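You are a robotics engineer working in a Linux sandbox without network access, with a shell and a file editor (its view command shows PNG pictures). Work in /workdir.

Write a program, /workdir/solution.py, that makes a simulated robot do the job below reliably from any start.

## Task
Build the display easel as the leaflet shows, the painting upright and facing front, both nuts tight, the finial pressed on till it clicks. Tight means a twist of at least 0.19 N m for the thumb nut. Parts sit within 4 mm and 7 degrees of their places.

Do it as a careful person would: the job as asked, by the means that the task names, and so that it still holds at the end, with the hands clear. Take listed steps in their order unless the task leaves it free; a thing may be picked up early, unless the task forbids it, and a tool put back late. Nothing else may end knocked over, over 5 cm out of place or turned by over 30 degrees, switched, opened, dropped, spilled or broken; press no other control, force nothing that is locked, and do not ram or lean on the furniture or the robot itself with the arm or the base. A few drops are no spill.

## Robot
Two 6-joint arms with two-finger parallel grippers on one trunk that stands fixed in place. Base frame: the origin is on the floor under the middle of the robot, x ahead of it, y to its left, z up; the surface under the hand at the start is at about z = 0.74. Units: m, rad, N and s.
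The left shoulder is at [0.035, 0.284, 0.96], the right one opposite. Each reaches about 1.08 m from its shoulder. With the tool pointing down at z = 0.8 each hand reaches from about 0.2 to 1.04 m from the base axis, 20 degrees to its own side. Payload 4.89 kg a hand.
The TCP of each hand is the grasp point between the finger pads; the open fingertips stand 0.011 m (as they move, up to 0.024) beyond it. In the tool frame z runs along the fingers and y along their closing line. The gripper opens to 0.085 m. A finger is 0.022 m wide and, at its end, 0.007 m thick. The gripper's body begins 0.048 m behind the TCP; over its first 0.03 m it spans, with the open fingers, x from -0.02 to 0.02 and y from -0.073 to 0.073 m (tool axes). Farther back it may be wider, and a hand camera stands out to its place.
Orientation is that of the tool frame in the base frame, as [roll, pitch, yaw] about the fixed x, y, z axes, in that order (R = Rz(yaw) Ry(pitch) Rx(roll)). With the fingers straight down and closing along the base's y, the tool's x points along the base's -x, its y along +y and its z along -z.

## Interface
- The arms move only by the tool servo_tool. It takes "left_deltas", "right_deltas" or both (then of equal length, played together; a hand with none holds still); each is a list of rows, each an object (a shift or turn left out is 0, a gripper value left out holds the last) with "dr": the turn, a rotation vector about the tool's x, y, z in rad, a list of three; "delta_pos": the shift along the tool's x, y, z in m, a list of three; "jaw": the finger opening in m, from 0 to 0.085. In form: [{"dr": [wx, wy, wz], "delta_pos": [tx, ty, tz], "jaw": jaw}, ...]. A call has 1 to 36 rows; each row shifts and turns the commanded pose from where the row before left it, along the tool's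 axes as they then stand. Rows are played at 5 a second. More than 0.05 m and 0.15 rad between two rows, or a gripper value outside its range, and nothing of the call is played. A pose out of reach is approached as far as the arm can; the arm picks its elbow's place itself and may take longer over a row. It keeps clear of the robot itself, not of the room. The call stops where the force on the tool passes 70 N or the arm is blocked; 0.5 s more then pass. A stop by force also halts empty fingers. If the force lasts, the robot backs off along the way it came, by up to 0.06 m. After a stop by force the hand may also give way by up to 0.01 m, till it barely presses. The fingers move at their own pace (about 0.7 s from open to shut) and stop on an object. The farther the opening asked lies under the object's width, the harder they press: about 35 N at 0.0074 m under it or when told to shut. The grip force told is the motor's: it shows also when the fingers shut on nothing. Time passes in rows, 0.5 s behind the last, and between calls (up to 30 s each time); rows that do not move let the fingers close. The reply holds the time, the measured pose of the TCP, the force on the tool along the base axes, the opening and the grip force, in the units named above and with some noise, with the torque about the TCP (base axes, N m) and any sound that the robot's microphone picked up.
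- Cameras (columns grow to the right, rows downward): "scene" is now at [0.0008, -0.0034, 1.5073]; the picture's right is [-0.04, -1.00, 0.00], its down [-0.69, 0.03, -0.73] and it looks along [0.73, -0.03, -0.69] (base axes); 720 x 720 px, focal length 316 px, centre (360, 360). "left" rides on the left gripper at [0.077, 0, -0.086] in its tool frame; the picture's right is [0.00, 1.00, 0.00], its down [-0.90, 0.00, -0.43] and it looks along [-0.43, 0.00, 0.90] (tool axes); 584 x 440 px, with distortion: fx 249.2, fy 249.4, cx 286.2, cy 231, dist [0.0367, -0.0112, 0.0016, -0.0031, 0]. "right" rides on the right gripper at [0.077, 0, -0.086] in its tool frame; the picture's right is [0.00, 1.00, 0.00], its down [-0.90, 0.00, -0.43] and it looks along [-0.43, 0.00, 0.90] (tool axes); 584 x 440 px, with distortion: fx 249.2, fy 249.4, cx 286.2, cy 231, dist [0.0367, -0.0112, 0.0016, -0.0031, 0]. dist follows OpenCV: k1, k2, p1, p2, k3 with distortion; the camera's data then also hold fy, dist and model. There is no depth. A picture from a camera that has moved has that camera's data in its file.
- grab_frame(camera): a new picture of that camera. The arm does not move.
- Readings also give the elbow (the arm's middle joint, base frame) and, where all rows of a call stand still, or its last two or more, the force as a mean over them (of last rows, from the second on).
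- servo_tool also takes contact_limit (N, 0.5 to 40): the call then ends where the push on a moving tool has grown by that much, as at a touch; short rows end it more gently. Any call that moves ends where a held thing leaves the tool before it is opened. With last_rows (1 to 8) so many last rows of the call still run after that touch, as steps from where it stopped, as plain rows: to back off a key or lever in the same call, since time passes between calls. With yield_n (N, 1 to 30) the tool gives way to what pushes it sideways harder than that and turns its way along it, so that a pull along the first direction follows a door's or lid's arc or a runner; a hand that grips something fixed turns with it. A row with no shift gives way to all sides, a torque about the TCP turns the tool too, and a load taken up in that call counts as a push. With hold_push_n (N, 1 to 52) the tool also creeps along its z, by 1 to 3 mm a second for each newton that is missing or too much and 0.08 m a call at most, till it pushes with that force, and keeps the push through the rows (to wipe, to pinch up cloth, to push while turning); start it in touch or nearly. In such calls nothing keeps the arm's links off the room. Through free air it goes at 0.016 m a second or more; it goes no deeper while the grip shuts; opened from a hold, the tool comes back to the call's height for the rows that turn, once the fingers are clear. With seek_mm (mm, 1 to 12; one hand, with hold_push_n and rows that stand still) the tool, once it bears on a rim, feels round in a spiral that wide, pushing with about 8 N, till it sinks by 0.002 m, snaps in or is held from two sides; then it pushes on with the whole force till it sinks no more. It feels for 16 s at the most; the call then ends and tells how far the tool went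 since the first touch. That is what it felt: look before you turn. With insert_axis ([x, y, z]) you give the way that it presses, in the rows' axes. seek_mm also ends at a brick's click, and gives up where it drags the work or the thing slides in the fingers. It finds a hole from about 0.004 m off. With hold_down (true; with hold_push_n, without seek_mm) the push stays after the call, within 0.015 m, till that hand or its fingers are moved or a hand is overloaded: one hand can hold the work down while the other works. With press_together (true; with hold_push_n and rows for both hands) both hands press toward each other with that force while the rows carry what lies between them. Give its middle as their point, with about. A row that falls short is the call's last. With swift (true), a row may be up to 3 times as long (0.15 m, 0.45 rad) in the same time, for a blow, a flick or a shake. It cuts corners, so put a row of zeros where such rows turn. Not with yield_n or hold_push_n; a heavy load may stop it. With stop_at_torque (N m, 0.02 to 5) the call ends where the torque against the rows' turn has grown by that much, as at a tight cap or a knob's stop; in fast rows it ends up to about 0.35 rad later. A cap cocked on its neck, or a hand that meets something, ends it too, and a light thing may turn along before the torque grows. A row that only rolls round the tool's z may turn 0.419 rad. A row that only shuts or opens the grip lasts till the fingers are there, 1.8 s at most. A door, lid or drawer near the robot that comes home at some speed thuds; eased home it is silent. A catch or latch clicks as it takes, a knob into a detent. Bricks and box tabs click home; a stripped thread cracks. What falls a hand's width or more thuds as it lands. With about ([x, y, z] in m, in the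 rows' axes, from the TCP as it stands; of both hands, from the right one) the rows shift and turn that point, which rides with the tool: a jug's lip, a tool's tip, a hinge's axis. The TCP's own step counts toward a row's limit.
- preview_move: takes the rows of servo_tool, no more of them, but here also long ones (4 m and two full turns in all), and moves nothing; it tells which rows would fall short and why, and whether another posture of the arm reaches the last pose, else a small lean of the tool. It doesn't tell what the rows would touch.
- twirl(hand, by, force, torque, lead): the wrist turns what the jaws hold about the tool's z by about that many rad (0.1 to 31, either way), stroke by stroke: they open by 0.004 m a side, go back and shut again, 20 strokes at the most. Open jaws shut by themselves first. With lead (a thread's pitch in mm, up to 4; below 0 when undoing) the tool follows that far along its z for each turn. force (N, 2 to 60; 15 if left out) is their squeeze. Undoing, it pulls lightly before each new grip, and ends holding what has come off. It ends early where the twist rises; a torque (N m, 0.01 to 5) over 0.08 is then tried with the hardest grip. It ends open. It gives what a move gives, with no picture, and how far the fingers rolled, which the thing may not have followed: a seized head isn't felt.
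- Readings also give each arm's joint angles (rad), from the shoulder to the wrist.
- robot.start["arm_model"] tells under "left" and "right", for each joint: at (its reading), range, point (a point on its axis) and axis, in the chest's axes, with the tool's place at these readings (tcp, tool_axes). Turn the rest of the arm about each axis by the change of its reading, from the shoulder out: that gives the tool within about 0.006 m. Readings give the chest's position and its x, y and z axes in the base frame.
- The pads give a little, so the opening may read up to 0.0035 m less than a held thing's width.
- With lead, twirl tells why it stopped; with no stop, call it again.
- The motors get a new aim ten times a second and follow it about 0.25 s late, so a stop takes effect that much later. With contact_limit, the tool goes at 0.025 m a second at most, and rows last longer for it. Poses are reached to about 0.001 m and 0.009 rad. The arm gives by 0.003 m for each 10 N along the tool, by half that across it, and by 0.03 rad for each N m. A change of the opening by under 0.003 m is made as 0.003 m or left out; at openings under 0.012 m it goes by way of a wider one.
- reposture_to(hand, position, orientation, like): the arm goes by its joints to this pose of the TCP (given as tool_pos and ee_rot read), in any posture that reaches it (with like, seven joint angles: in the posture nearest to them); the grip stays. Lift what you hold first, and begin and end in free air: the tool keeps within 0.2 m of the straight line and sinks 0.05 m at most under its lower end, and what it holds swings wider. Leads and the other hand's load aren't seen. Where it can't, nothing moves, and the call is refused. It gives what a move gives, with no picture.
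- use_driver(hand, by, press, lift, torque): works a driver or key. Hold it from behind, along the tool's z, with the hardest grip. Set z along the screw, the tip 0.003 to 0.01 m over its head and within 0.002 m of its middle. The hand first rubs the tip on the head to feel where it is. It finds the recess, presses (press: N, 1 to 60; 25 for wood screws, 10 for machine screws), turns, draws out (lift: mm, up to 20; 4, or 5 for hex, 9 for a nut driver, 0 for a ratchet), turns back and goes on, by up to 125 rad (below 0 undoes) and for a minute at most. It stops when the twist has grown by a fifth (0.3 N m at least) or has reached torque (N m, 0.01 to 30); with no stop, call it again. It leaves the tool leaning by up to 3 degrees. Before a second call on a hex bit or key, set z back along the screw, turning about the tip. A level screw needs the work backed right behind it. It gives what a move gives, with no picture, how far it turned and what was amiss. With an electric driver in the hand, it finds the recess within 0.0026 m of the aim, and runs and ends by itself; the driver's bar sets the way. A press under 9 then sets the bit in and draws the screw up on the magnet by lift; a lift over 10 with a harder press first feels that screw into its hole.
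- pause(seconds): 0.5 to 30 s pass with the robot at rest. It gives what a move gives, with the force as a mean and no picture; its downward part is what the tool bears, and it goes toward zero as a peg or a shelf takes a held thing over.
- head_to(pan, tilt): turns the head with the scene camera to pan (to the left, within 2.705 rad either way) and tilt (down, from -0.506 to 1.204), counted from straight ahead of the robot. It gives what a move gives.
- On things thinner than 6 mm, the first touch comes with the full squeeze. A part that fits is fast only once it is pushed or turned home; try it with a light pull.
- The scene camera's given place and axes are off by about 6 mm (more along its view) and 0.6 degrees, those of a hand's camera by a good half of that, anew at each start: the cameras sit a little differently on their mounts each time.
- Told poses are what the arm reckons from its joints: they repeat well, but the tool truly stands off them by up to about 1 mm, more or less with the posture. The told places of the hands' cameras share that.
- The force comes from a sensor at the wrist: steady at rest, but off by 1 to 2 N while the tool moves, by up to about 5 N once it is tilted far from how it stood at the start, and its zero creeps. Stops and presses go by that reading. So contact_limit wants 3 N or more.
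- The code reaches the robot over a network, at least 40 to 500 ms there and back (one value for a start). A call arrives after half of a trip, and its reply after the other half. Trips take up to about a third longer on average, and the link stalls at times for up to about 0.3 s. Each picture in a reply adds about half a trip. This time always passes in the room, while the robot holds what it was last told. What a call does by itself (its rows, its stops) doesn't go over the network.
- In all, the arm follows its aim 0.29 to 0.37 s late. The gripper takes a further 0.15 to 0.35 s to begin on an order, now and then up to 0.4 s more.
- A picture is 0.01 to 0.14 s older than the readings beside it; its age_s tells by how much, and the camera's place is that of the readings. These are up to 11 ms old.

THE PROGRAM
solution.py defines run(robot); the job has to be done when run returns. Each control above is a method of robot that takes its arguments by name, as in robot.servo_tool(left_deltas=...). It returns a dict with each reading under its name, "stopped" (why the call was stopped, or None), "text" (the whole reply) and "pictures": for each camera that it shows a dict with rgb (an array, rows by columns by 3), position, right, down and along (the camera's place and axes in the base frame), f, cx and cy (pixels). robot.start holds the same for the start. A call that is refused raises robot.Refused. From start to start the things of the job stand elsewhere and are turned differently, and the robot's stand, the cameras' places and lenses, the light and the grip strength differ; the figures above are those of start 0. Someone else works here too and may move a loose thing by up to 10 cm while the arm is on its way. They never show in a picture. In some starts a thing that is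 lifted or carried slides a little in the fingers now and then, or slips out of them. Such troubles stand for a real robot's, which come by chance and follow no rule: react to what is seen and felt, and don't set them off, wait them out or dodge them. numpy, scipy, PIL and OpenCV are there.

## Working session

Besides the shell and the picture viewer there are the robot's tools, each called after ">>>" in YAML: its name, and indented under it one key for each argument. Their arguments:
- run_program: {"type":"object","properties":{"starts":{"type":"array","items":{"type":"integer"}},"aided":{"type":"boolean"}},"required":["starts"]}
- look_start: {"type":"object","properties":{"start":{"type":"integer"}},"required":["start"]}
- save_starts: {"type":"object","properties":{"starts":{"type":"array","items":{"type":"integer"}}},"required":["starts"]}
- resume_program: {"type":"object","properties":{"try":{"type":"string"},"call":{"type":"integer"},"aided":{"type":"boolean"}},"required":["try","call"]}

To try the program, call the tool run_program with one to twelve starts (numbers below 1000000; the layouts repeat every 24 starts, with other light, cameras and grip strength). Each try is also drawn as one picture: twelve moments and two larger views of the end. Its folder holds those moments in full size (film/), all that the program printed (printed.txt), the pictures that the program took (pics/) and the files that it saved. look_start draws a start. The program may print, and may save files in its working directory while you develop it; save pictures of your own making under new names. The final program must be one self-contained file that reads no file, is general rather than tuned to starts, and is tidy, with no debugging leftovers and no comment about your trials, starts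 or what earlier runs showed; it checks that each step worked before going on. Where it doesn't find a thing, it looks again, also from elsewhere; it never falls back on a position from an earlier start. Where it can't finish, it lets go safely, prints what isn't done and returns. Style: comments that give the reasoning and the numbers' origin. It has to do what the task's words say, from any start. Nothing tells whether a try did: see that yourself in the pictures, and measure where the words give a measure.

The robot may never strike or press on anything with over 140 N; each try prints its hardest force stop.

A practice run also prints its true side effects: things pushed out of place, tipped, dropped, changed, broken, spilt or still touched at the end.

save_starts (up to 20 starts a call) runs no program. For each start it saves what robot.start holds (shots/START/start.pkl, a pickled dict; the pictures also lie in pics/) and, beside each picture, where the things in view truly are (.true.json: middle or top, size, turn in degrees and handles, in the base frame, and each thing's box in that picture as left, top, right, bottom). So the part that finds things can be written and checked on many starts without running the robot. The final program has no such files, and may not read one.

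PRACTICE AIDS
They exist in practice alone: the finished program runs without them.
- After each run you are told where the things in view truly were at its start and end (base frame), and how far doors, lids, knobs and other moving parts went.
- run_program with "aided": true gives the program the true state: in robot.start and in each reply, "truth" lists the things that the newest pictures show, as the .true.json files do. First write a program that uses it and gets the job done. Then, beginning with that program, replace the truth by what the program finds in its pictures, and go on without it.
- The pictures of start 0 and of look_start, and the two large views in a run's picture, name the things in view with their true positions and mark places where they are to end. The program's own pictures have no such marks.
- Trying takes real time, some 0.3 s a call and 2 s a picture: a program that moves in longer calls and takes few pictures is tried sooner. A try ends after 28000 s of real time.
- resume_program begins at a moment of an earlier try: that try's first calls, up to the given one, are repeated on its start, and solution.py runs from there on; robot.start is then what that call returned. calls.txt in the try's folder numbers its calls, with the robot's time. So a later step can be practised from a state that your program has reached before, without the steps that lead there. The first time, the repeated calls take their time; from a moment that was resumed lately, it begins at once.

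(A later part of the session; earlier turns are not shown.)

```bash
cd /workdir; cat src/a_geometry.py src/b_parts.py src/c_arm.py
```

```text
"""Builds the display easel with two arms.

The base is first slid to where both hands reach it, facing the robot. In the leaflet's order, each
part is then looked at, picked up and held just off its seat, where both hand cameras measure it
against the easel; it is put in, and the result is checked before the next step. A part that has been
moved or has slipped is searched for and fetched again. All measuring is done by fitting the parts'
edges to the pictures.

Lengths are in mm and angles in degrees, except where the robot's interface is spoken to.
A pose is a 4 x 4 matrix; in the robot's base frame unless another frame is named.
"""
import itertools
from dataclasses import dataclass

import cv2
import numpy as np
from numpy.linalg import inv, norm
from scipy.spatial.transform import Rotation


class Trouble(Exception):
    """A step did not go as planned; it may be tried again."""


class Astray(Trouble):
    """A part has left the fingers, or is not where it was last seen."""

    def __init__(self, part):
        super().__init__(f'the {part.kind} is not where it should be')
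        self.part = part


# ------------------------------------------------------------------------------------------------
# Poses and boxes
# ------------------------------------------------------------------------------------------------

def frame(axes=None, origin=(0, 0, 0)):
    pose = np.eye(4)
    if axes is not None:
        pose[:3, :3] = axes
    pose[:3, 3] = origin
    return pose


def shift(x=0, y=0, z=0):
    return frame(origin=(x, y, z))


def _turn(i, j, angle):
    pose = np.eye(4)
    pose[i, i] = pose[j, j] = np.cos(np.radians(angle))
    pose[j, i] = np.sin(np.radians(angle))
    pose[i, j] = -pose[j, i]
    return pose


def rx(angle):
    return _turn(1, 2, angle)


def ry(angle):
    return _turn(2, 0, angle)


def rz(angle):
    return _turn(0, 1, angle)


def twist(six):
    """The pose for a shift (first three) and a rotation vector (last three)."""
    return frame(Rotation.from_rotvec(six[3:], degrees=True).as_matrix(), six[:3])


def difference(start, end):
    """Shift and rotation vector that lead from one pose to another, in the first one's axes."""
    step = inv(start) @ end
    return np.r_[step[:3, 3], Rotation.from_matrix(step[:3, :3]).as_rotvec(degrees=True)]


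def apply(pose, points):
    return np.asarray(points, float) @ pose[:3, :3].T + pose[:3, 3]


def unit(vectors):
    return vectors / np.maximum(norm(vectors, axis=-1, keepdims=True), 1e-9)


def heading(vector):
    return np.degrees(np.arctan2(vector[1], vector[0]))


CORNERS = np.array(list(itertools.product((-1, 1), repeat=3)))


class Boxes:
    """A set of boxes, each given by the pose of its middle and its half sizes."""

    def __init__(self, poses=(), halves=()):
        self.poses = np.reshape(poses, (-1, 4, 4))
        self.halves = np.reshape(halves, (-1, 3))

    def __add__(self, other):
        return Boxes(np.r_[self.poses, other.poses], np.r_[self.halves, other.halves])

    def moved(self, pose):
        return Boxes(pose @ self.poses, self.halves)

    def corners(self):
        return (np.einsum('nij,nkj->nki', self.poses[:, :3, :3], CORNERS * self.halves[:, None])
                + self.poses[:, None, :3, 3])

    def gap(self, other, far=60):
        """The least distance between two sets, by separating axes; below 0 where they overlap."""
        mine, theirs = self.corners(), other.corners()
        apart = np.maximum(mine.min(1)[:, None] - theirs.max(1), theirs.min(1) - mine.max(1)[:, None])
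        i, j = np.nonzero(apart.max(2) < far)
        if not len(i):
            return far
        a, b = self.poses[i, :3, :3].transpose(0, 2, 1), other.poses[j, :3, :3].transpose(0, 2, 1)
        axes = unit(np.concatenate([a, b, np.cross(a[:, :, None], b[:, None]).reshape(-1, 9, 3)], 1))
        between = self.poses[i, :3, 3] - other.poses[j, :3, 3]
        gaps = (np.abs(axes @ between[..., None])
                - np.abs(axes @ a.transpose(0, 2, 1)) @ self.halves[i, :, None]
                - np.abs(axes @ b.transpose(0, 2, 1)) @ other.halves[j, :, None])[..., 0]
        gaps[norm(axes, axis=2) < 0.5] = -np.inf
        return min(far, gaps.max(1).min())

    def hide(self, eye, points, grow=0.0):
        """Which points are hidden from the eye. The last 2 mm of a sight line do not count, so
        that a part is not hidden by what it rests on."""
        rays = points - eye
        rays = rays - 2 * unit(rays)
        hidden = np.zeros(len(points), bool)
        lengths = norm(rays, axis=1)
        for pose, half in zip(self.poses, self.halves + grow):
            to_box = pose[:3, 3] - eye
            close = np.flatnonzero(rays @ to_box > lengths * np.sqrt(max(to_box @ to_box - half @ half, 0)))
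            start, way = -to_box @ pose[:3, :3], rays[close] @ pose[:3, :3] + 1e-9
            near, far = (-half - start) / way, (half - start) / way
            enter, leave = np.minimum(near, far).max(1), np.maximum(near, far).min(1)
            hidden[close] |= (enter < leave) & (enter < 1) & (enter > 0)
        return hidden


# ------------------------------------------------------------------------------------------------
# Shapes
# ------------------------------------------------------------------------------------------------

def along(length):
    """Where an edge is sampled, as fractions of its length. Short edges are sampled more densely,
    as holes and ends tell the most."""
    count = int(np.ceil(1.4 * np.sqrt(length)))
    return (np.arange(count) + 1) / (count + 1)


class Block:
    """A cuboid, from a range for each axis (one number r stands for -r to r). With a taper, its
    top face is set in by that much on all sides."""

    def __init__(self, x, y, z, pose=np.eye(4), taper=0):
        low, high = np.array([(-r, r) if np.isscalar(r) else r for r in (x, y, z)], float).T
        self.pose, self.half, self.taper = pose @ shift(*(low + high) / 2), (high - low) / 2, taper
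        self.box = Boxes(self.pose, self.half)

    def _half_at(self, height):
        return self.half - self.taper * (height / self.half[2] + 1) / 2 * [1, 1, 0]

    def contains(self, points):
        points = apply(inv(self.pose), points)
        return (np.abs(points) < self._half_at(points[..., 2:])).all(-1)

    def edges(self):
        corners = apply(self.pose, CORNERS * self._half_at(CORNERS[:, 2:] * self.half[2]))
        for a, b in itertools.combinations(range(8), 2):
            if np.abs(CORNERS[a] - CORNERS[b]).sum() == 2:
                start, end = corners[[a, b]]
                for fraction in along(norm(end - start)):
                    yield start + fraction * (end - start), unit(end - start)

    def hull(self):
        return [point for point, _ in self.edges()]

    def outline(self, eye):
        return ()


class Round:
    """A body of revolution about its own z, from a list of (height, radius). A smooth one has
    edges only at its ends."""

    def __init__(self, profile, pose=np.eye(4), smooth=False):
        self.profile, self.pose, self.smooth = np.array(profile, float), pose, smooth
        heights, radius = self.profile[:, 0], self.profile[:, 1].max()
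        self.box = Block(radius, radius, (heights[0], heights[-1]), pose).box

    def contains(self, points):
        x, y, z = np.moveaxis(apply(inv(self.pose), points), -1, 0)
        return np.hypot(x, y) < np.interp(z, *self.profile.T, left=0, right=0)

    def edges(self):
        return self._rings(self.profile[[0, -1]] if self.smooth else self.profile)

    def hull(self):
        return [point for point, _ in self._rings(self.profile)]

    def _rings(self, profile):
        for height, radius in profile:
            for angle in np.linspace(0, 360, int(7 * np.sqrt(radius)), endpoint=False):
                point = self.pose @ rz(angle) @ shift(radius, 0, height)
                yield point[:3, 3], point[:3, 1]

    def outline(self, eye):
        """Points where the sight line grazes the curved surface."""
        eye = apply(inv(self.pose), eye)
        heights, radii = self.profile.T
        slopes = np.diff(radii) / np.diff(heights)
        cosines = (radii[:-1] + slopes * (eye[2] - heights[:-1])) / max(norm(eye[:2]), 1e-6)
        angles = np.degrees(np.arccos(np.clip(cosines, -1, 1)))
        for side, k in itertools.product((-1, 1), range(len(angles))):
            turned = self.pose @ rz(heading(eye) + side * angles[k])
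            start, end = apply(turned, [(radii[k], 0, heights[k]), (radii[k + 1], 0, heights[k + 1])])
            for fraction in along(norm(end - start)) if abs(cosines[k]) < 1 else ():
                yield start + fraction * (end - start), unit(end - start)
            # From one cone to the next, the outline runs along the rim between them.
            for angle in np.arange(angles[k - 1] + 5, angles[k], 10) if k else ():
                point = self.pose @ rz(heading(eye) + side * angle) @ shift(radii[k], 0, heights[k])
                yield point[:3, 3], point[:3, 1]


class Shape:
    """Solids less holes, with sample points on the edges that a camera can see."""

    def __init__(self, solids, holes=()):
        self.solids, self.holes = solids, holes
        self.boxes = sum((solid.box for solid in solids), Boxes())
        corners = self.boxes.corners().reshape(-1, 3)
        self.middle = (corners.min(0) + corners.max(0)) / 2
        self.radius = norm(corners - self.middle, axis=1).max()
        samples = np.array([sample for body in (*solids, *holes) for sample in body.edges()])
        # Of twelve probes round a true edge, neither none, nor half, nor all lie in the solid.
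        share = self._probe(samples).sum(1)
        self.samples = samples[(share > 0) & (share != 6) & (share < 12)]
        self.hull = np.concatenate([solid.hull() for solid in solids])
        scattered = np.random.default_rng(0).uniform(corners.min(0), corners.max(0), (400, 3))
        self.inside = scattered[self.contains(scattered[:, None] + CORNERS).all(1)]

    def contains(self, points):
        inside = np.any([solid.contains(points) for solid in self.solids], 0)
        for hole in self.holes:
            inside &= ~hole.contains(points)
        return inside

    def _probe(self, samples):
        points, ways = samples[:, 0], samples[:, 1]
        first = unit(np.cross(ways, np.eye(3)[np.abs(ways).argmin(1)]))
        angles = np.radians(np.arange(15, 360, 30))[:, None]
        ring = np.cos(angles) * first[:, None] + np.sin(angles) * np.cross(ways, first)[:, None]
        return self.contains(points[:, None] + 0.2 * ring)

    def seen_from(self, eye):
        """Points and directions of the edges that the shape itself does not hide from the eye."""
        outline = [sample for solid in self.solids for sample in solid.outline(eye)]
        samples = np.r_[self.samples, np.reshape(outline, (-1, 2, 3))]
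        steps = np.geomspace(0.8, 80, 16)[:, None]
        sight = samples[:, :1] + steps * unit(eye - samples[:, :1])
        return samples[~self.contains(sight).any(1)].transpose(1, 0, 2)


# ------------------------------------------------------------------------------------------------
# The kit. Sizes were measured in close views of the parts. A part's own axes are those of the
# easel it ends up in: x to the right, y to the back, z up.
# ------------------------------------------------------------------------------------------------

TABLE = 740          # height of the table's top, as the task gives it
POST_X = 85          # the outer sockets lie this far from the middle one
POST_Y = 25          # and all three this far behind the middle of the base
SOCKET_FLOOR = 8
BASE_TOP = 32
PEG_HOLE = 52        # heights on an upright, from its foot
SHOULDER = 197.6
STUD_TIP = 220
MAST_TOP = 229       # heights on the mast
PIN_TIP = 238
FINIAL_TOP = 28
PEG_HEAD = 53        # from a peg's shoulder to its outer end
LEAN = 10            # of the ledge's floor, and so of the painting

SHAPES = {
    'base': Shape([Block(120, 75, (0, BASE_TOP))],
                  [hole for x in (-POST_X, 0, POST_X) for hole in (
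                      Block(10.2, 7.2, (SOCKET_FLOOR, BASE_TOP - 1.5), shift(x, POST_Y)),
                      Block(10.2, 7.2, (BASE_TOP - 1.5, BASE_TOP), shift(x, POST_Y), taper=-1.5))]),
    'upright': Shape([Block(10, 7, (0, SHOULDER)), Round([(SHOULDER, 3), (STUD_TIP, 3)])],
                     [Round([(-7, 4), (7, 4)], shift(z=PEG_HOLE) @ rx(90))]),
    'mast': Shape([Block(10, 7, (0, MAST_TOP - 4)), Block(10, 7, (MAST_TOP - 4, MAST_TOP), taper=3),
                   Round([(MAST_TOP, 3.5), (PIN_TIP, 3.5)])]),
    'peg': Shape([Round([(-PEG_HEAD, 7), (-52, 7.8), (-40, 7.8), (-39, 7)], rx(-90)),
                  Round([(-39, 5.5), (0, 5.5)], rx(-90)),
                  Round([(0, 3.7), (16.5, 3.7), (17.5, 2.7)], rx(-90))]),
    'ledge': Shape([Block(21, (-7.5, 16), (0, 20)), Block(110, (-16, -7.5), (0, 20)),
                    Block(110, (-36.5, -16), (0, 6)), Block(110, 10.4, (-6, 0), shift(0, -26.2, 9.8) @ rx(-LEAN)),
                    Block(110, (-43, -36.5), (0, 22))], [Block(10.4, 7.4, (0, 20))]),
    'clamp': Shape([Block(21, 16, (8.5, 24)), Block(21, (9, 16), (0, 8.5)), Block(26, (-36, -16), (8.5, 24)),
                    Block(26, (-36, -28.5), (0, 8.5))], [Block(10.4, 7.4, (8.5, 24))]),
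    'rail': Shape([Block(105, 15, (0, 12))],
                  [Block(10.6, 7.6, (0, 12))] + [Round([(0, 3.5), (12, 3.5)], shift(x)) for x in (-POST_X, POST_X)]),
    'nut': Shape([Round([(0, 7.5), (3, 7.5)]), Round([(3, 12.8), (14, 12.8)])], [Round([(0, 3), (14, 3)])]),
    'finial': Shape([Round([(0, 10), (10.5, 10)]),
                     Round([(10.5, 10), (14, 11.9), (18, 12.5), (22, 11.9), (25.5, 10), (FINIAL_TOP, 7.4)],
                           smooth=True)]),
    'painting': Shape([Block(75.5, 8, (0, 101.3))]),
    # Not of the kit: the painting's holder, the pegs' rest and the leaflet.
    'holder': Shape([Block(50, 30, (0, 6)), Block(50, (-18, -10), (6, 23.5)), Block(50, (10, 18), (6, 23.5))]),
    'rest': Shape([Block(45, 16, (0, 6))] + [Block((6, 9), 16, (6, 11), shift(x) @ rz(angle))
                                             for x in (-24, 24) for angle in (0, 180)]),
    'leaflet': Shape([Block(210, (0, 3), (0, 290), rx(-24)), Block(150, (20, 190), (0, 30))]),
    'leaflet edge': Shape([Block(210, 15, (0, 10))]),
}
STANDS = {'peg': 'rest', 'painting': 'holder'}
POST_KINDS, ROUND_KINDS = ('upright', 'mast'), ('nut', 'finial')


class Part:
    def __init__(self, kind, pose):
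        self.kind, self.shape, self.pose = kind, SHAPES[kind], pose

    @property
    def boxes(self):
        return self.shape.boxes.moved(self.pose)

    @property
    def middle(self):
        return apply(self.pose, self.shape.middle)


def boxes_of(parts):
    return sum((part.boxes for part in parts), Boxes())


# ------------------------------------------------------------------------------------------------
# The arms' geometry. Lengths and joint ranges are those of robot.start['arm_model']; the right
# arm is the mirror image of the left one.
# ------------------------------------------------------------------------------------------------

SHOULDER_AXIS = shift(60, 420, 960)
UPPER_ARM, FOREARM, WRIST_SIDE, WRIST_FORE, WRIST_TO_TCP = 425, 392, 134, 100, 242
JOINT_LOW = np.array([-170, -95, 2, -66, 0, -175])      # the fifth joint is kept to one side
JOINT_HIGH = np.array([170, 112, 164, 273, 170, 175])
FLANGE = frame([[-1, 0, 0], [0, 0, -1], [0, -1, 0]])
MIRROR = {'left': np.eye(4), 'right': np.diag([1., -1, 1, 1])}
FULL_OPEN = 85
PAD_HALF = 11


def pointing(yaw=0, tilt=0):
    """Tool axes with the fingers down, then tilted forward and turned to the left."""
    return rz(yaw) @ ry(180 - tilt)


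def arm_frames(side, joints):
    """Frames at the shoulder, the elbow, the three wrist joints and the TCP."""
    q0, q1, q2, q3, q4, q5 = joints
    shoulder = SHOULDER_AXIS @ rz(-q0) @ ry(q1)
    elbow = shoulder @ shift(z=UPPER_ARM) @ ry(q2)
    first = elbow @ shift(z=FOREARM) @ ry(-q3)
    second = first @ shift(y=-WRIST_SIDE)
    third = second @ shift(WRIST_FORE) @ rx(q4)
    tcp = third @ ry(q5) @ FLANGE @ shift(z=WRIST_TO_TCP)
    return MIRROR[side] @ np.array([shoulder, elbow, first, second, third, tcp]) @ MIRROR[side]


def solve_joints(side, pose):
    """The joint angles (elbow up) for a pose of the TCP, or None where it is out of reach."""
    wrist = inv(SHOULDER_AXIS) @ MIRROR[side] @ pose @ MIRROR[side] @ shift(z=-WRIST_TO_TCP)
    radius = norm(wrist[:2, 3])
    if radius < 2 * WRIST_SIDE:
        return None
    q0 = -heading(wrist[:, 3]) - np.degrees(np.arcsin(WRIST_SIDE / radius))
    wrist = rz(q0) @ wrist
    q4 = np.degrees(np.arccos(np.clip(-wrist[1, 2], -1, 1)))
    pitch = np.degrees(np.arctan2(-wrist[0, 2], -wrist[2, 2]))
    x, _, z = wrist[:3, 3] - apply(ry(pitch), (WRIST_FORE, 0, 0))
    cosine = (x * x + z * z - UPPER_ARM ** 2 - FOREARM ** 2) / (2 * UPPER_ARM * FOREARM)
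    if abs(cosine) > 1:
        return None
    q2 = np.degrees(np.arccos(cosine))
    q1 = heading((z, x)) - heading((UPPER_ARM + FOREARM * cosine, FOREARM * np.sqrt(1 - cosine ** 2)))
    roll = (ry(pitch) @ rx(q4)).T @ wrist @ FLANGE.T
    return np.array([q0, q1, q2, q1 + q2 - pitch, q4, heading(roll[0, [0, 2]])])


def joint_margin(joints):
    """How far the arm is from a joint's end, from being stretched out and from a straight wrist."""
    if joints is None:
        return -np.inf
    return min((joints - JOINT_LOW).min(), (JOINT_HIGH - joints).min(), joints[2] - 10, joints[4] - 12)


def fingertip(opening):
    """How far the fingertips stand beyond the TCP: they swing on links 57.5 mm long."""
    return np.sqrt(57.5 ** 2 - (opening / 2 - 5.7) ** 2) - 33


# The two edges at the end of the shut fingers, when these are tilted forward.
LOWER_EDGE, UPPER_EDGE = shift(PAD_HALF, 0, fingertip(0)), shift(-PAD_HALF, 0, fingertip(0))


def finger_boxes(opening):
    """Pads, their carriers, and the links behind them, in the tool's frame."""
    inner, tip = opening / 2, fingertip(opening)
    sizes = [(PAD_HALF, (inner, inner + 7.5), (tip - 38, tip)),
             (8, (inner + 7.5, inner + 13), (tip - 50, tip - 5)),
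             (13.5, (inner, inner + 30), (tip - 58, tip - 36)),
             (13.5, (20, 58 + opening / 6), (-92, tip - 50)),
             (19.5, (min(inner, 17) - 3, inner + 8), (-75, tip - 48))]
    return sum((Block(*size, rz(angle)).box for size in sizes for angle in (0, 180)), Boxes())


# Palm, round body (as an octagon), the plug on its back, the camera and the camera's stalk.
HAND_BODY = sum((block.box for block in [
    Block(30, 38, (-90, -52)), Block(39, 16, (-320, -80)), Block(16, 39, (-320, -80)),
    Block(39, 16, (-320, -80), rz(45)), Block(16, 39, (-320, -80), rz(45)),
    Block((-55, -30), 20, (-120, -60)), Block(18, 18, (-36, 0), shift(77, 0, -86) @ ry(-25.5)),
    Block((35, 80), 12, (-128, -102))]), Boxes())


def link_boxes(side, joints):
    """Upper arm, forearm and wrist housings."""
    shoulder, elbow, first, second = arm_frames(side, joints)[:4]
    inward = (-200, 0) if side == 'left' else (0, 200)
    across = (-180, 60) if side == 'left' else (-60, 180)
    return (Block(60, inward, (0, UPPER_ARM + 60), shoulder).box + Block(50, 50, (0, FOREARM), elbow).box
            + Block(45, across, 45, first).box + Block((-60, WRIST_FORE + 45), 45, 45, second).box)
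```

```bash
cd /workdir; cat src/d_vision.py src/e_find.py
```

```text
# ------------------------------------------------------------------------------------------------
# Measuring: parts' edges are fitted to pictures
# ------------------------------------------------------------------------------------------------

class View:
    """A picture, the pose of its camera, and the robot's own boxes that may hide things in it."""

    def __init__(self, camera, picture, mount, robot_boxes):
        self.camera, self.robot_boxes = camera, robot_boxes
        axes = Rotation.from_matrix(np.column_stack([picture[k] for k in ('right', 'down', 'along')]))
        self.pose = frame(axes.as_matrix(), 1000 * np.asarray(picture['position'])) @ mount
        self.focal = np.array([picture['f'], picture.get('fy', picture['f'])])
        self.centre = np.array([picture['cx'], picture['cy']])
        self.lens = picture.get('dist', np.zeros(5))
        self.rgb = cv2.GaussianBlur(np.asarray(picture['rgb'], np.float32), (0, 0), 0.6)
        self.size = np.array(self.rgb.shape[1::-1])

    @property
    def eye(self):
        return self.pose[:3, 3]

    def project(self, points):
        """Pixel places; points outside the lens's field are sent far off the picture."""
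        local = apply(inv(self.pose), points)
        x, y = np.moveaxis(local[..., :2] / np.maximum(local[..., 2:], 1e-3), -1, 0)
        k1, k2, p1, p2, k3 = self.lens
        r2 = np.minimum(x * x + y * y, 3.0)
        scale = 1 + r2 * (k1 + r2 * (k2 + r2 * k3))
        bent = np.stack([x * scale + 2 * p1 * x * y + p2 * (r2 + 2 * x * x),
                         y * scale + 2 * p2 * x * y + p1 * (r2 + 2 * y * y)], -1)
        return np.where(r2[..., None] < 3.0, bent * self.focal + self.centre, -1000)

    def covers(self, pixels, border=3):
        return ((pixels > border) & (pixels < self.size - 1 - border)).all(-1)

    def sample(self, pixels, image=None):
        pixels = np.asarray(pixels, np.float32)
        return cv2.remap(self.rgb if image is None else image, pixels[..., 0], pixels[..., 1],
                         cv2.INTER_LINEAR, borderMode=cv2.BORDER_REPLICATE)

    def edges_of(self, part, others):
        """Points and directions of those edges of the part that this picture should show."""
        points, ways = part.shape.seen_from(apply(inv(part.pose), self.eye))
        points, ways = apply(part.pose, points), ways @ part.pose[:3, :3].T
        keep = self.covers(self.project(points))
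        points, ways = points[keep], ways[keep]
        near = boxes_of(other for other in others if other is not part)
        keep = ~(self.robot_boxes.hide(self.eye, points, grow=1.5) | near.hide(self.eye, points))
        keep &= norm(np.cross(ways, unit(points - self.eye)), axis=1) > 0.2     # not seen end on
        return points[keep], ways[keep]

    def clarity(self, part, others):
        """The share of a part's edges that the picture shows, weighted to be in full at 300 mm."""
        return len(self.edges_of(part, others)[0]) / len(part.shape.samples) * 300 / norm(self.eye - part.middle)

    def filled(self, part):
        """The share of a part's place that shows wood, brass or red, and not the blue table."""
        points = apply(part.pose, part.shape.inside)
        pixels = self.project(points)
        seen = self.covers(pixels) & ~self.robot_boxes.hide(self.eye, points, grow=1.5)
        red, _, blue = self.sample(pixels[None])[0, seen].T
        return (red > 1.1 * blue).mean() if seen.any() else 0

    def edges_near(self, pixels, normals, reach):
        """The strongest colour steps along each normal: their offsets in pixels and their weights."""
        offsets = np.arange(-reach - 1.5, reach + 1.6, 0.5)
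        sideways = np.stack([normals[:, 1], -normals[:, 0]], 1)
        line = pixels[:, None] + offsets[:, None] * normals[:, None]
        colour = np.mean([self.sample(line + s * sideways[:, None]) for s in (-1.2, 0, 1.2)], 0)
        step = norm(colour[:, 2:] - colour[:, :-2], axis=2)
        before, here, after = step[:, :-2], step[:, 1:-1], step[:, 2:]
        strength = np.where((here > before) & (here >= after), here, 0) / np.sqrt(4 * colour[:, 2:-2].mean(2) + 40)
        places = offsets[2:-2] + 0.25 * (after - before) / np.maximum(2 * here - before - after, 1e-6)
        best = np.argsort(-strength, 1)[:, :5]
        strength = np.take_along_axis(strength, best, 1)
        # Grain and wood figure give steps of about 0.2, true edges of 1 and more.
        return np.take_along_axis(places, best, 1), strength ** 2 / (strength ** 2 + 0.6 ** 2)


class Freedom:
    """How far some parts or views may be off together: standard deviations of a shift along, and
    a turn about, the axes of a frame. Without a frame, each item moves in its own axes."""

    def __init__(self, items, spread, axes=None):
        self.items, self.spread, self.axes = list(items), np.array(spread, float), axes
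        self.used = np.zeros(6)     # the correction made so far, in standard deviations

    def effect(self, item, points, pulls):
        """Pixels by which each edge point moves across its edge, per standard deviation."""
        axes = item.pose if self.axes is None else self.axes
        turning = np.radians(np.cross(points - axes[:3, 3], pulls))
        return np.c_[pulls @ axes[:3, :3], turning @ axes[:3, :3]] * self.spread

    def narrow(self, factor):
        self.spread, self.used = self.spread / factor, self.used * factor

    def move(self, amount):
        self.used += amount
        for item in self.items:
            axes = item.pose if self.axes is None else self.axes
            item.pose = axes @ twist(amount * self.spread) @ inv(axes) @ item.pose


def lying(part, reach=4.0, propped=False):
    """The freedom of a loose part on the table. Pegs and the painting can tip a little on their
    stands, and a part that has fallen may be propped up on another by a finger's width."""
    height, tip, roll = (0.3, 0.7, 0) if part.kind in STANDS else (0, 0, 0)
    if propped:
        height, tip, roll = 1.5 * reach, *[min(12, 150 * reach / part.shape.radius)] * 2
    return Freedom([part], (reach, reach, height, tip, roll, reach), shift(*part.middle) @ rz(heading(part.pose[:, 0])))


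class Fit:
    """Moves parts and views, within their freedoms, until the parts' edges lie on the pictures'.

    A random search over each freedom finds the right edges; least squares then settles on them.
    """

    PIXEL_NOISE = 0.7       # generous, since neighbouring samples of an edge err alike

    def __init__(self, views, parts, freedoms, others=(), search=True):
        self.views, self.parts, self.freedoms = views, parts, freedoms
        self.others = [*parts, *(other for other in others if other not in parts)]
        self.random = np.random.default_rng(0)
        for reach in (20, 8) if search else (5,):
            self._gather(reach)
            step = np.zeros(6 * len(freedoms))
            for index in range(len(freedoms)) if search else ():
                self._search(step, slice(6 * index, 6 * index + 6), reach)
            self._settle(step, (1.5, 1.0) if search else (3.0, 2.0, 1.5, 1.0))
        self._gather(3)
        self._settle(np.zeros(6 * len(freedoms)), (1.0, 0.8, 0.8))

    def _gather(self, reach):
        found = [[np.zeros((0, columns)) for columns in (6 * len(self.freedoms), 3, 5, 5)]]
        self.owners = []
        for view, part in itertools.product(self.views, self.parts):
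            points, ways = view.edges_of(part, self.others)
            if not len(points):
                continue
            pixels = view.project(points)
            normals = unit(view.project(points + 0.1 * ways) - pixels) @ [[0, 1], [-1, 0]]
            pulls = np.stack([((view.project(points + 0.1 * axis) - pixels) * normals).sum(1) * 10
                              for axis in np.eye(3)], 1)
            effects = np.hstack([freedom.effect(part, points, pulls) if part in freedom.items
                                 else -freedom.effect(view, points, pulls) if view in freedom.items
                                 else np.zeros((len(points), 6)) for freedom in self.freedoms])
            found.append([effects, pulls, *view.edges_near(pixels, normals, reach)])
            self.owners += [part] * len(points)
        self.effects, self.pulls, self.places, self.weights = map(np.vstack, zip(*found))
        self.used = np.concatenate([freedom.used for freedom in self.freedoms])

    def _search(self, step, columns, reach):
        rows = np.flatnonzero(np.abs(self.effects[:, columns]).sum(1))
        rows = rows[::1 + len(rows) // 500]
        if not len(rows):
            return
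        effects = self.effects[rows, columns]
        places = self.places[rows] - (self.effects[rows] @ step)[:, None]
        grid = np.arange(-reach, reach + 0.1, 0.25)
        best, scatter = np.zeros(6), np.eye(6) * (1.0 if reach > 10 else 0.3)
        for blur in (3.0, 2.0, 1.5, 1.0, 1.0) if reach > 10 else (1.5, 1.0, 1.0):
            table = (self.weights[rows, None] * np.exp(-0.5 * ((grid[:, None] - places[:, None]) / blur) ** 2)).max(2)
            tries = np.r_[[best], self.random.multivariate_normal(best, scatter, 800)]
            cells = np.clip(np.rint((tries @ effects.T + reach) * 4), 0, len(grid) - 1).astype(int)
            scores = table[np.arange(len(rows)), cells].sum(1) / max(len(rows), 60)
            scores -= 0.004 * ((self.used[columns] + tries) ** 2).sum(1)
            leaders = tries[np.argsort(-scores)[:25]]
            best, scatter = leaders[0], np.cov(leaders.T) + 1e-4 * np.eye(6)
        step[columns] = best

    def _settle(self, step, blurs):
        rows = np.arange(len(self.places))
        for blur in np.repeat(blurs, 2):
            misses = self.places - (self.effects @ step)[:, None]
            support = self.weights * np.exp(-0.5 * (misses / blur) ** 2)
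            chosen = support.argmax(1) if len(rows) else rows
            self.support = support[rows, chosen]
            weighted = self.effects.T * self.support / self.PIXEL_NOISE ** 2
            step = np.linalg.solve(weighted @ self.effects + np.eye(len(step)),
                                   weighted @ self.places[rows, chosen] - self.used)
        for freedom, amount in zip(self.freedoms, step.reshape(-1, 6)):
            freedom.move(amount)

    def agreement(self, part):
        """From 0 to 1: how well the pictures bear out the edges of the part that they should show.
        The worst of the part's three axes counts, or a bar slid along itself would pass."""
        mine = np.array([owner is part for owner in self.owners], bool)
        support, shares = self.support[mine], (unit(self.pulls[mine]) @ part.pose[:3, :3]) ** 2
        overall = support.sum() / max(len(support), 15)
        return ((support @ shares + 3 * overall) / (shares.sum(0) + 3)).min()


# ------------------------------------------------------------------------------------------------
# Finding: pictures are laid onto the table's plane and searched for the parts' footprints
# ------------------------------------------------------------------------------------------------

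CELL = 3.0
GRID_X, GRID_Y = np.meshgrid(np.arange(480, 1330, CELL), np.arange(-800, 801, CELL), indexing='ij')

# The ways a thing can lie on the table, the handiest first, and how it lies on its stand.
FLAT = [np.eye(4)]
POST_RESTS = [rx(-90), rx(-90) @ rz(90)]
FOUR_SIDES = [rx(angle) for angle in (0, 90, -90, 180)]
RESTS = {'upright': POST_RESTS, 'mast': POST_RESTS, 'peg': [rx(-3.3)], 'ledge': FOUR_SIDES, 'clamp': FOUR_SIDES,
         'rail': FOUR_SIDES[:2], 'nut': [rx(angle) for angle in (0, 90, 180)],
         'finial': [rx(angle) for angle in (0, 79, 135, 180)]}
ON_STAND = {'peg': shift(z=3), 'painting': shift(z=6)}
COLOURS = {'peg': 'red', 'finial': 'red', 'painting': 'pale', 'leaflet edge': 'pale'}     # from above


def resting(kind, rest, x, y, yaw):
    """The pose of a thing that lies with its middle over (x, y)."""
    shape = SHAPES[kind]
    turned = rz(yaw) @ frame(rest[:3, :3]) @ shift(*-shape.middle)
    return shift(x, y, TABLE + rest[2, 3] - apply(turned, shape.hull)[:, 2].min()) @ turned


class TableMap:
    """What several pictures show of the table, as seen from straight above."""

    def __init__(self, views, tall=()):
        self.views, self.tall, self.blends = views, boxes_of(tall), {}
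        self.colours = {view: self._colours(view) for view in views}
        self.bare = np.zeros(GRID_X.shape, bool)        # some picture shows the bare table there
        for view in views:
            pixels, weight = self._lay(view, TABLE)
            self.bare |= (weight > 0) & (self._colour_at(view, pixels)[..., 0] < 0.2)
        wide = cv2.erode(self.bare.astype(np.uint8), np.ones((9, 9), np.uint8))
        self.on_table = cv2.fillConvexPoly(np.zeros_like(wide), cv2.convexHull(cv2.findNonZero(wide)), 1) > 0

    def _colours(self, view):
        """Warm, red and pale, each from 0 to 255, against the table's own colour in this picture."""
        red, green, blue = np.moveaxis(np.log(view.rgb + 10), -1, 0)
        warmth, light = red - blue, np.minimum(red, blue)
        pixels = view.project(np.stack([GRID_X, GRID_Y, np.full_like(GRID_X, TABLE)], -1)[40:190:4, 80:-80:4])
        column, row = pixels[view.covers(pixels)].astype(int).T
        table_warmth = np.percentile(warmth[row, column], 25)
        table = warmth[row, column] < table_warmth + 0.1
        table_light = np.percentile(light[row, column][table], 80)
        shares = np.stack([(warmth - table_warmth - 0.15) / 0.25, (red - green - 0.65) / 0.3,
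                           (light - table_light - 0.15) / 0.3], -1)
        return (255 * np.clip(shares, 0, 1)).astype(np.uint8)

    def _colour_at(self, view, pixels):
        return view.sample(pixels, self.colours[view]) / np.float32(255)

    def _edges_at(self, view, pixels):
        return edge_field(view.sample(pixels, np.log(view.rgb + 10)))

    def _lay(self, view, height):
        """Where a level plane's cells lie in a picture, and their weights: near views count for more."""
        points = np.stack([GRID_X, GRID_Y, np.full_like(GRID_X, height)], -1)
        pixels = view.project(points)
        seen = view.covers(pixels)
        seen[seen] = ~(view.robot_boxes + self.tall).hide(view.eye, points[seen], grow=3)
        return pixels, seen * (norm(points - view.eye, axis=2) / 300) ** -3

    def _blend(self, feature, height):
        """The mean over all pictures of what they show on a level plane, one for each 8 mm."""
        height = 8 * round(height / 8)
        if (feature.__name__, height) not in self.blends:
            total, weights = 0, 1e-6
            for view in self.views:
                pixels, weight = self._lay(view, height)
                total, weights = total + feature(view, pixels) * weight[..., None], weights + weight[..., None]
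            self.blends[feature.__name__, height] = (total / weights).astype(np.float32)
        return self.blends[feature.__name__, height]

    def by_colour(self, model, known):
        """The part's colour has to fill its footprint, but not a band round it. Blur makes things
        look about 2 mm larger on each side."""
        height = model.middle[2] + 3 if model.kind in ('peg', *ROUND_KINDS) else model.boxes.corners()[..., 2].max()
        warm, red, pale = np.moveaxis(self._blend(self._colour_at, height), -1, 0)
        layer = {'warm': warm * (1 - red), 'red': red, 'pale': pale}[COLOURS.get(model.kind, 'warm')]
        free = ~covered([part for part in known if part.kind != STANDS.get(model.kind)], margin=4)
        distance = footprint_distance(model)
        inner, band = distance <= 2, (distance > 3) & (distance < 9)
        template = coarse((inner / inner.sum() - band / band.sum()) * CELL ** 2)
        # Squaring damps the side faces, which only some of the pictures show.
        return self._matches(model, (free * layer ** 2)[..., None], lambda yaw: turned(template, yaw), free)

    def by_outline(self, model, known):
        """For what has fallen on the base, where colour does not tell: the edges of the part's top
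        fall on the same cells in all pictures."""
        height = model.boxes.corners()[..., 2].max()
        base = [part for part in known if part.kind == 'base']
        free = ~covered(known, margin=4) | covered(base, margin=-6)
        field = self._blend(self._edges_at, height)
        footprint = coarse(footprint_distance(model) == 0)

        def template(yaw):
            outline = edge_field(turned(footprint, yaw))
            return outline / norm(outline, axis=2).sum()

        return self._matches(model, free[..., None] * field, template, covered(base, margin=model.shape.radius / 2))

    def _matches(self, model, layers, template, allowed):
        """Scores and poses at which a template fits some layers, best first."""
        spins = model.kind in ROUND_KINDS and abs(model.pose[2, 2]) > 0.9
        yaws = np.arange(0, 1 if spins else 360, 5 if model.shape.radius > 65 else 10)
        layers = cv2.split(layers.astype(np.float32))
        scores = np.zeros((len(yaws), *GRID_X.shape), np.float32)
        for plane, yaw in zip(scores, yaws):
            for layer, kernel in zip(layers, cv2.split(template(yaw))):
                plane += cv2.filter2D(layer, -1, kernel) * (allowed & self.on_table)
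        while True:
            turn, row, column = np.unravel_index(scores.argmax(), scores.shape)
            x, y, score = GRID_X[row, column], GRID_Y[row, column], scores[turn, row, column]
            if score < 0.2:
                return
            yield score, shift(x, y) @ rz(yaws[turn]) @ model.pose
            near = np.hypot(GRID_X - x, GRID_Y - y) < 20 + model.shape.radius / 2
            for alike in np.flatnonzero(np.abs((yaws - yaws[turn] + 180) % 360 - 180) < 50):
                scores[alike, near] = 0

    def best_views(self, part, known):
        return sorted(self.views, key=lambda view: -view.clarity(part, known))[:3]

    def agreement(self, part, known, reach=1.0, propped=False):
        """Settles a part on the views that show it best. Little of it seen, or only from afar,
        could be anything, and counts for less."""
        views = self.best_views(part, known)
        fit = Fit(views, [part], [lying(part, reach, propped)], known)
        return fit.agreement(part) * min(1, 2 * sum(view.clarity(part, known) for view in views))

    def possible(self, part, known):
        """Whether a part rests on something without sinking into it, and is red where it should be."""
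        points = apply(part.pose, part.shape.inside)
        inside = [other.shape.contains(apply(inv(other.pose), points)) for other in known]
        sunk = np.any([points[:, 2] < TABLE, *inside], 0)
        afloat = min(part.boxes.corners()[..., 2].min() - TABLE, part.boxes.gap(boxes_of(known))) > 4
        view = self.best_views(part, known)[0]
        red = self._colour_at(view, view.project(points)[None])[..., 1].mean()
        return (sunk.mean() < 0.1 and (part.kind in STANDS or not afloat)
                and (red > 0.4) == (COLOURS.get(part.kind) == 'red'))

    def find(self, kind, known, fallen=False):
        """The most likely thing of a kind besides the known ones, or None. One that may have fallen
        is looked for on all its sides, and also propped up or on the base."""
        rests = RESTS.get(kind, FLAT)
        ways = [(self.by_colour, ON_STAND.get(kind, rests[0]), False)]
        if fallen:
            ways += [(method, shift(z=height) @ rest, propped) for rest in rests for method, height, propped in (
                (self.by_colour, 0, False), (self.by_colour, 7, True),
                (self.by_outline, BASE_TOP, False), (self.by_outline, BASE_TOP / 2, True))]
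        best, best_merit = None, 0
        for method, rest, propped in ways:
            for score, pose in itertools.islice(method(Part(kind, resting(kind, rest, 0, 0, 0)), known), 16):
                if score + 1.6 < best_merit:
                    break
                part = Part(kind, pose)
                for reach in (10, 3) if kind == 'base' else (4, 2)[:1 + propped]:      # its thick sides mislead
                    merit = score + 2 * self.agreement(part, known, reach, propped) - 0.2 * propped
                if merit > best_merit and self.possible(part, known):
                    best, best_merit = part, merit
        return best

    def find_leaflet(self, known):
        """The leaflet leans back from the long bright strip that its lower edge makes."""
        for _, pose in self.by_colour(Part('leaflet edge', shift(z=TABLE)), known):
            if pose[0, 1] > 0.7:        # it faces the robot
                return Part('leaflet', pose @ shift(y=-15))
        return None


def footprint_distance(model):
    """The distance from a part's footprint, in a square round it, mm by mm."""
    count = int(CELL) * (2 * int(model.shape.radius / CELL) + 9)
    places = np.moveaxis(np.mgrid[:count, :count], 0, -1) - (count - 1) / 2
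    heights = model.boxes.corners()[..., 2]
    outside = np.ones((count, count), np.uint8)
    for z, solid in itertools.product(np.linspace(heights.min(), heights.max(), 7)[1:-1], model.shape.solids):
        outside[solid.contains(apply(inv(model.pose), np.insert(places, 2, z, -1)))] = 0
    return cv2.distanceTransform(outside, cv2.DIST_L2, 3)


def coarse(image):
    return cv2.resize(image.astype(np.float32), None, fx=1 / CELL, fy=1 / CELL, interpolation=cv2.INTER_AREA)


def turned(image, yaw):
    middle = (len(image) - 1) / 2
    return cv2.warpAffine(image, cv2.getRotationMatrix2D((middle, middle), float(yaw), 1), image.shape)


def edge_field(image):
    """Edges as vectors of length 0 to 1. Their angles are doubled, so that it does not matter which side is lighter."""
    down, across = np.gradient(np.atleast_3d(image), axis=(0, 1))
    field = np.stack([down ** 2 - across ** 2, 2 * down * across], -1).mean(2)
    return field / (norm(field, axis=2, keepdims=True) + 0.05 ** 2)


def covered(parts, margin=0):
    """The cells of the grid that lie under some parts."""
    mask = np.zeros(GRID_X.shape, np.uint8)
    for part in parts:
        for corners in Boxes(part.boxes.poses, part.boxes.halves + margin).corners():
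            cells = (corners[:, 1::-1] - (GRID_Y[0, 0], GRID_X[0, 0])) / CELL
            cv2.fillConvexPoly(mask, cv2.convexHull(np.rint(cells).astype(np.int32)), 1)
    return mask > 0
```

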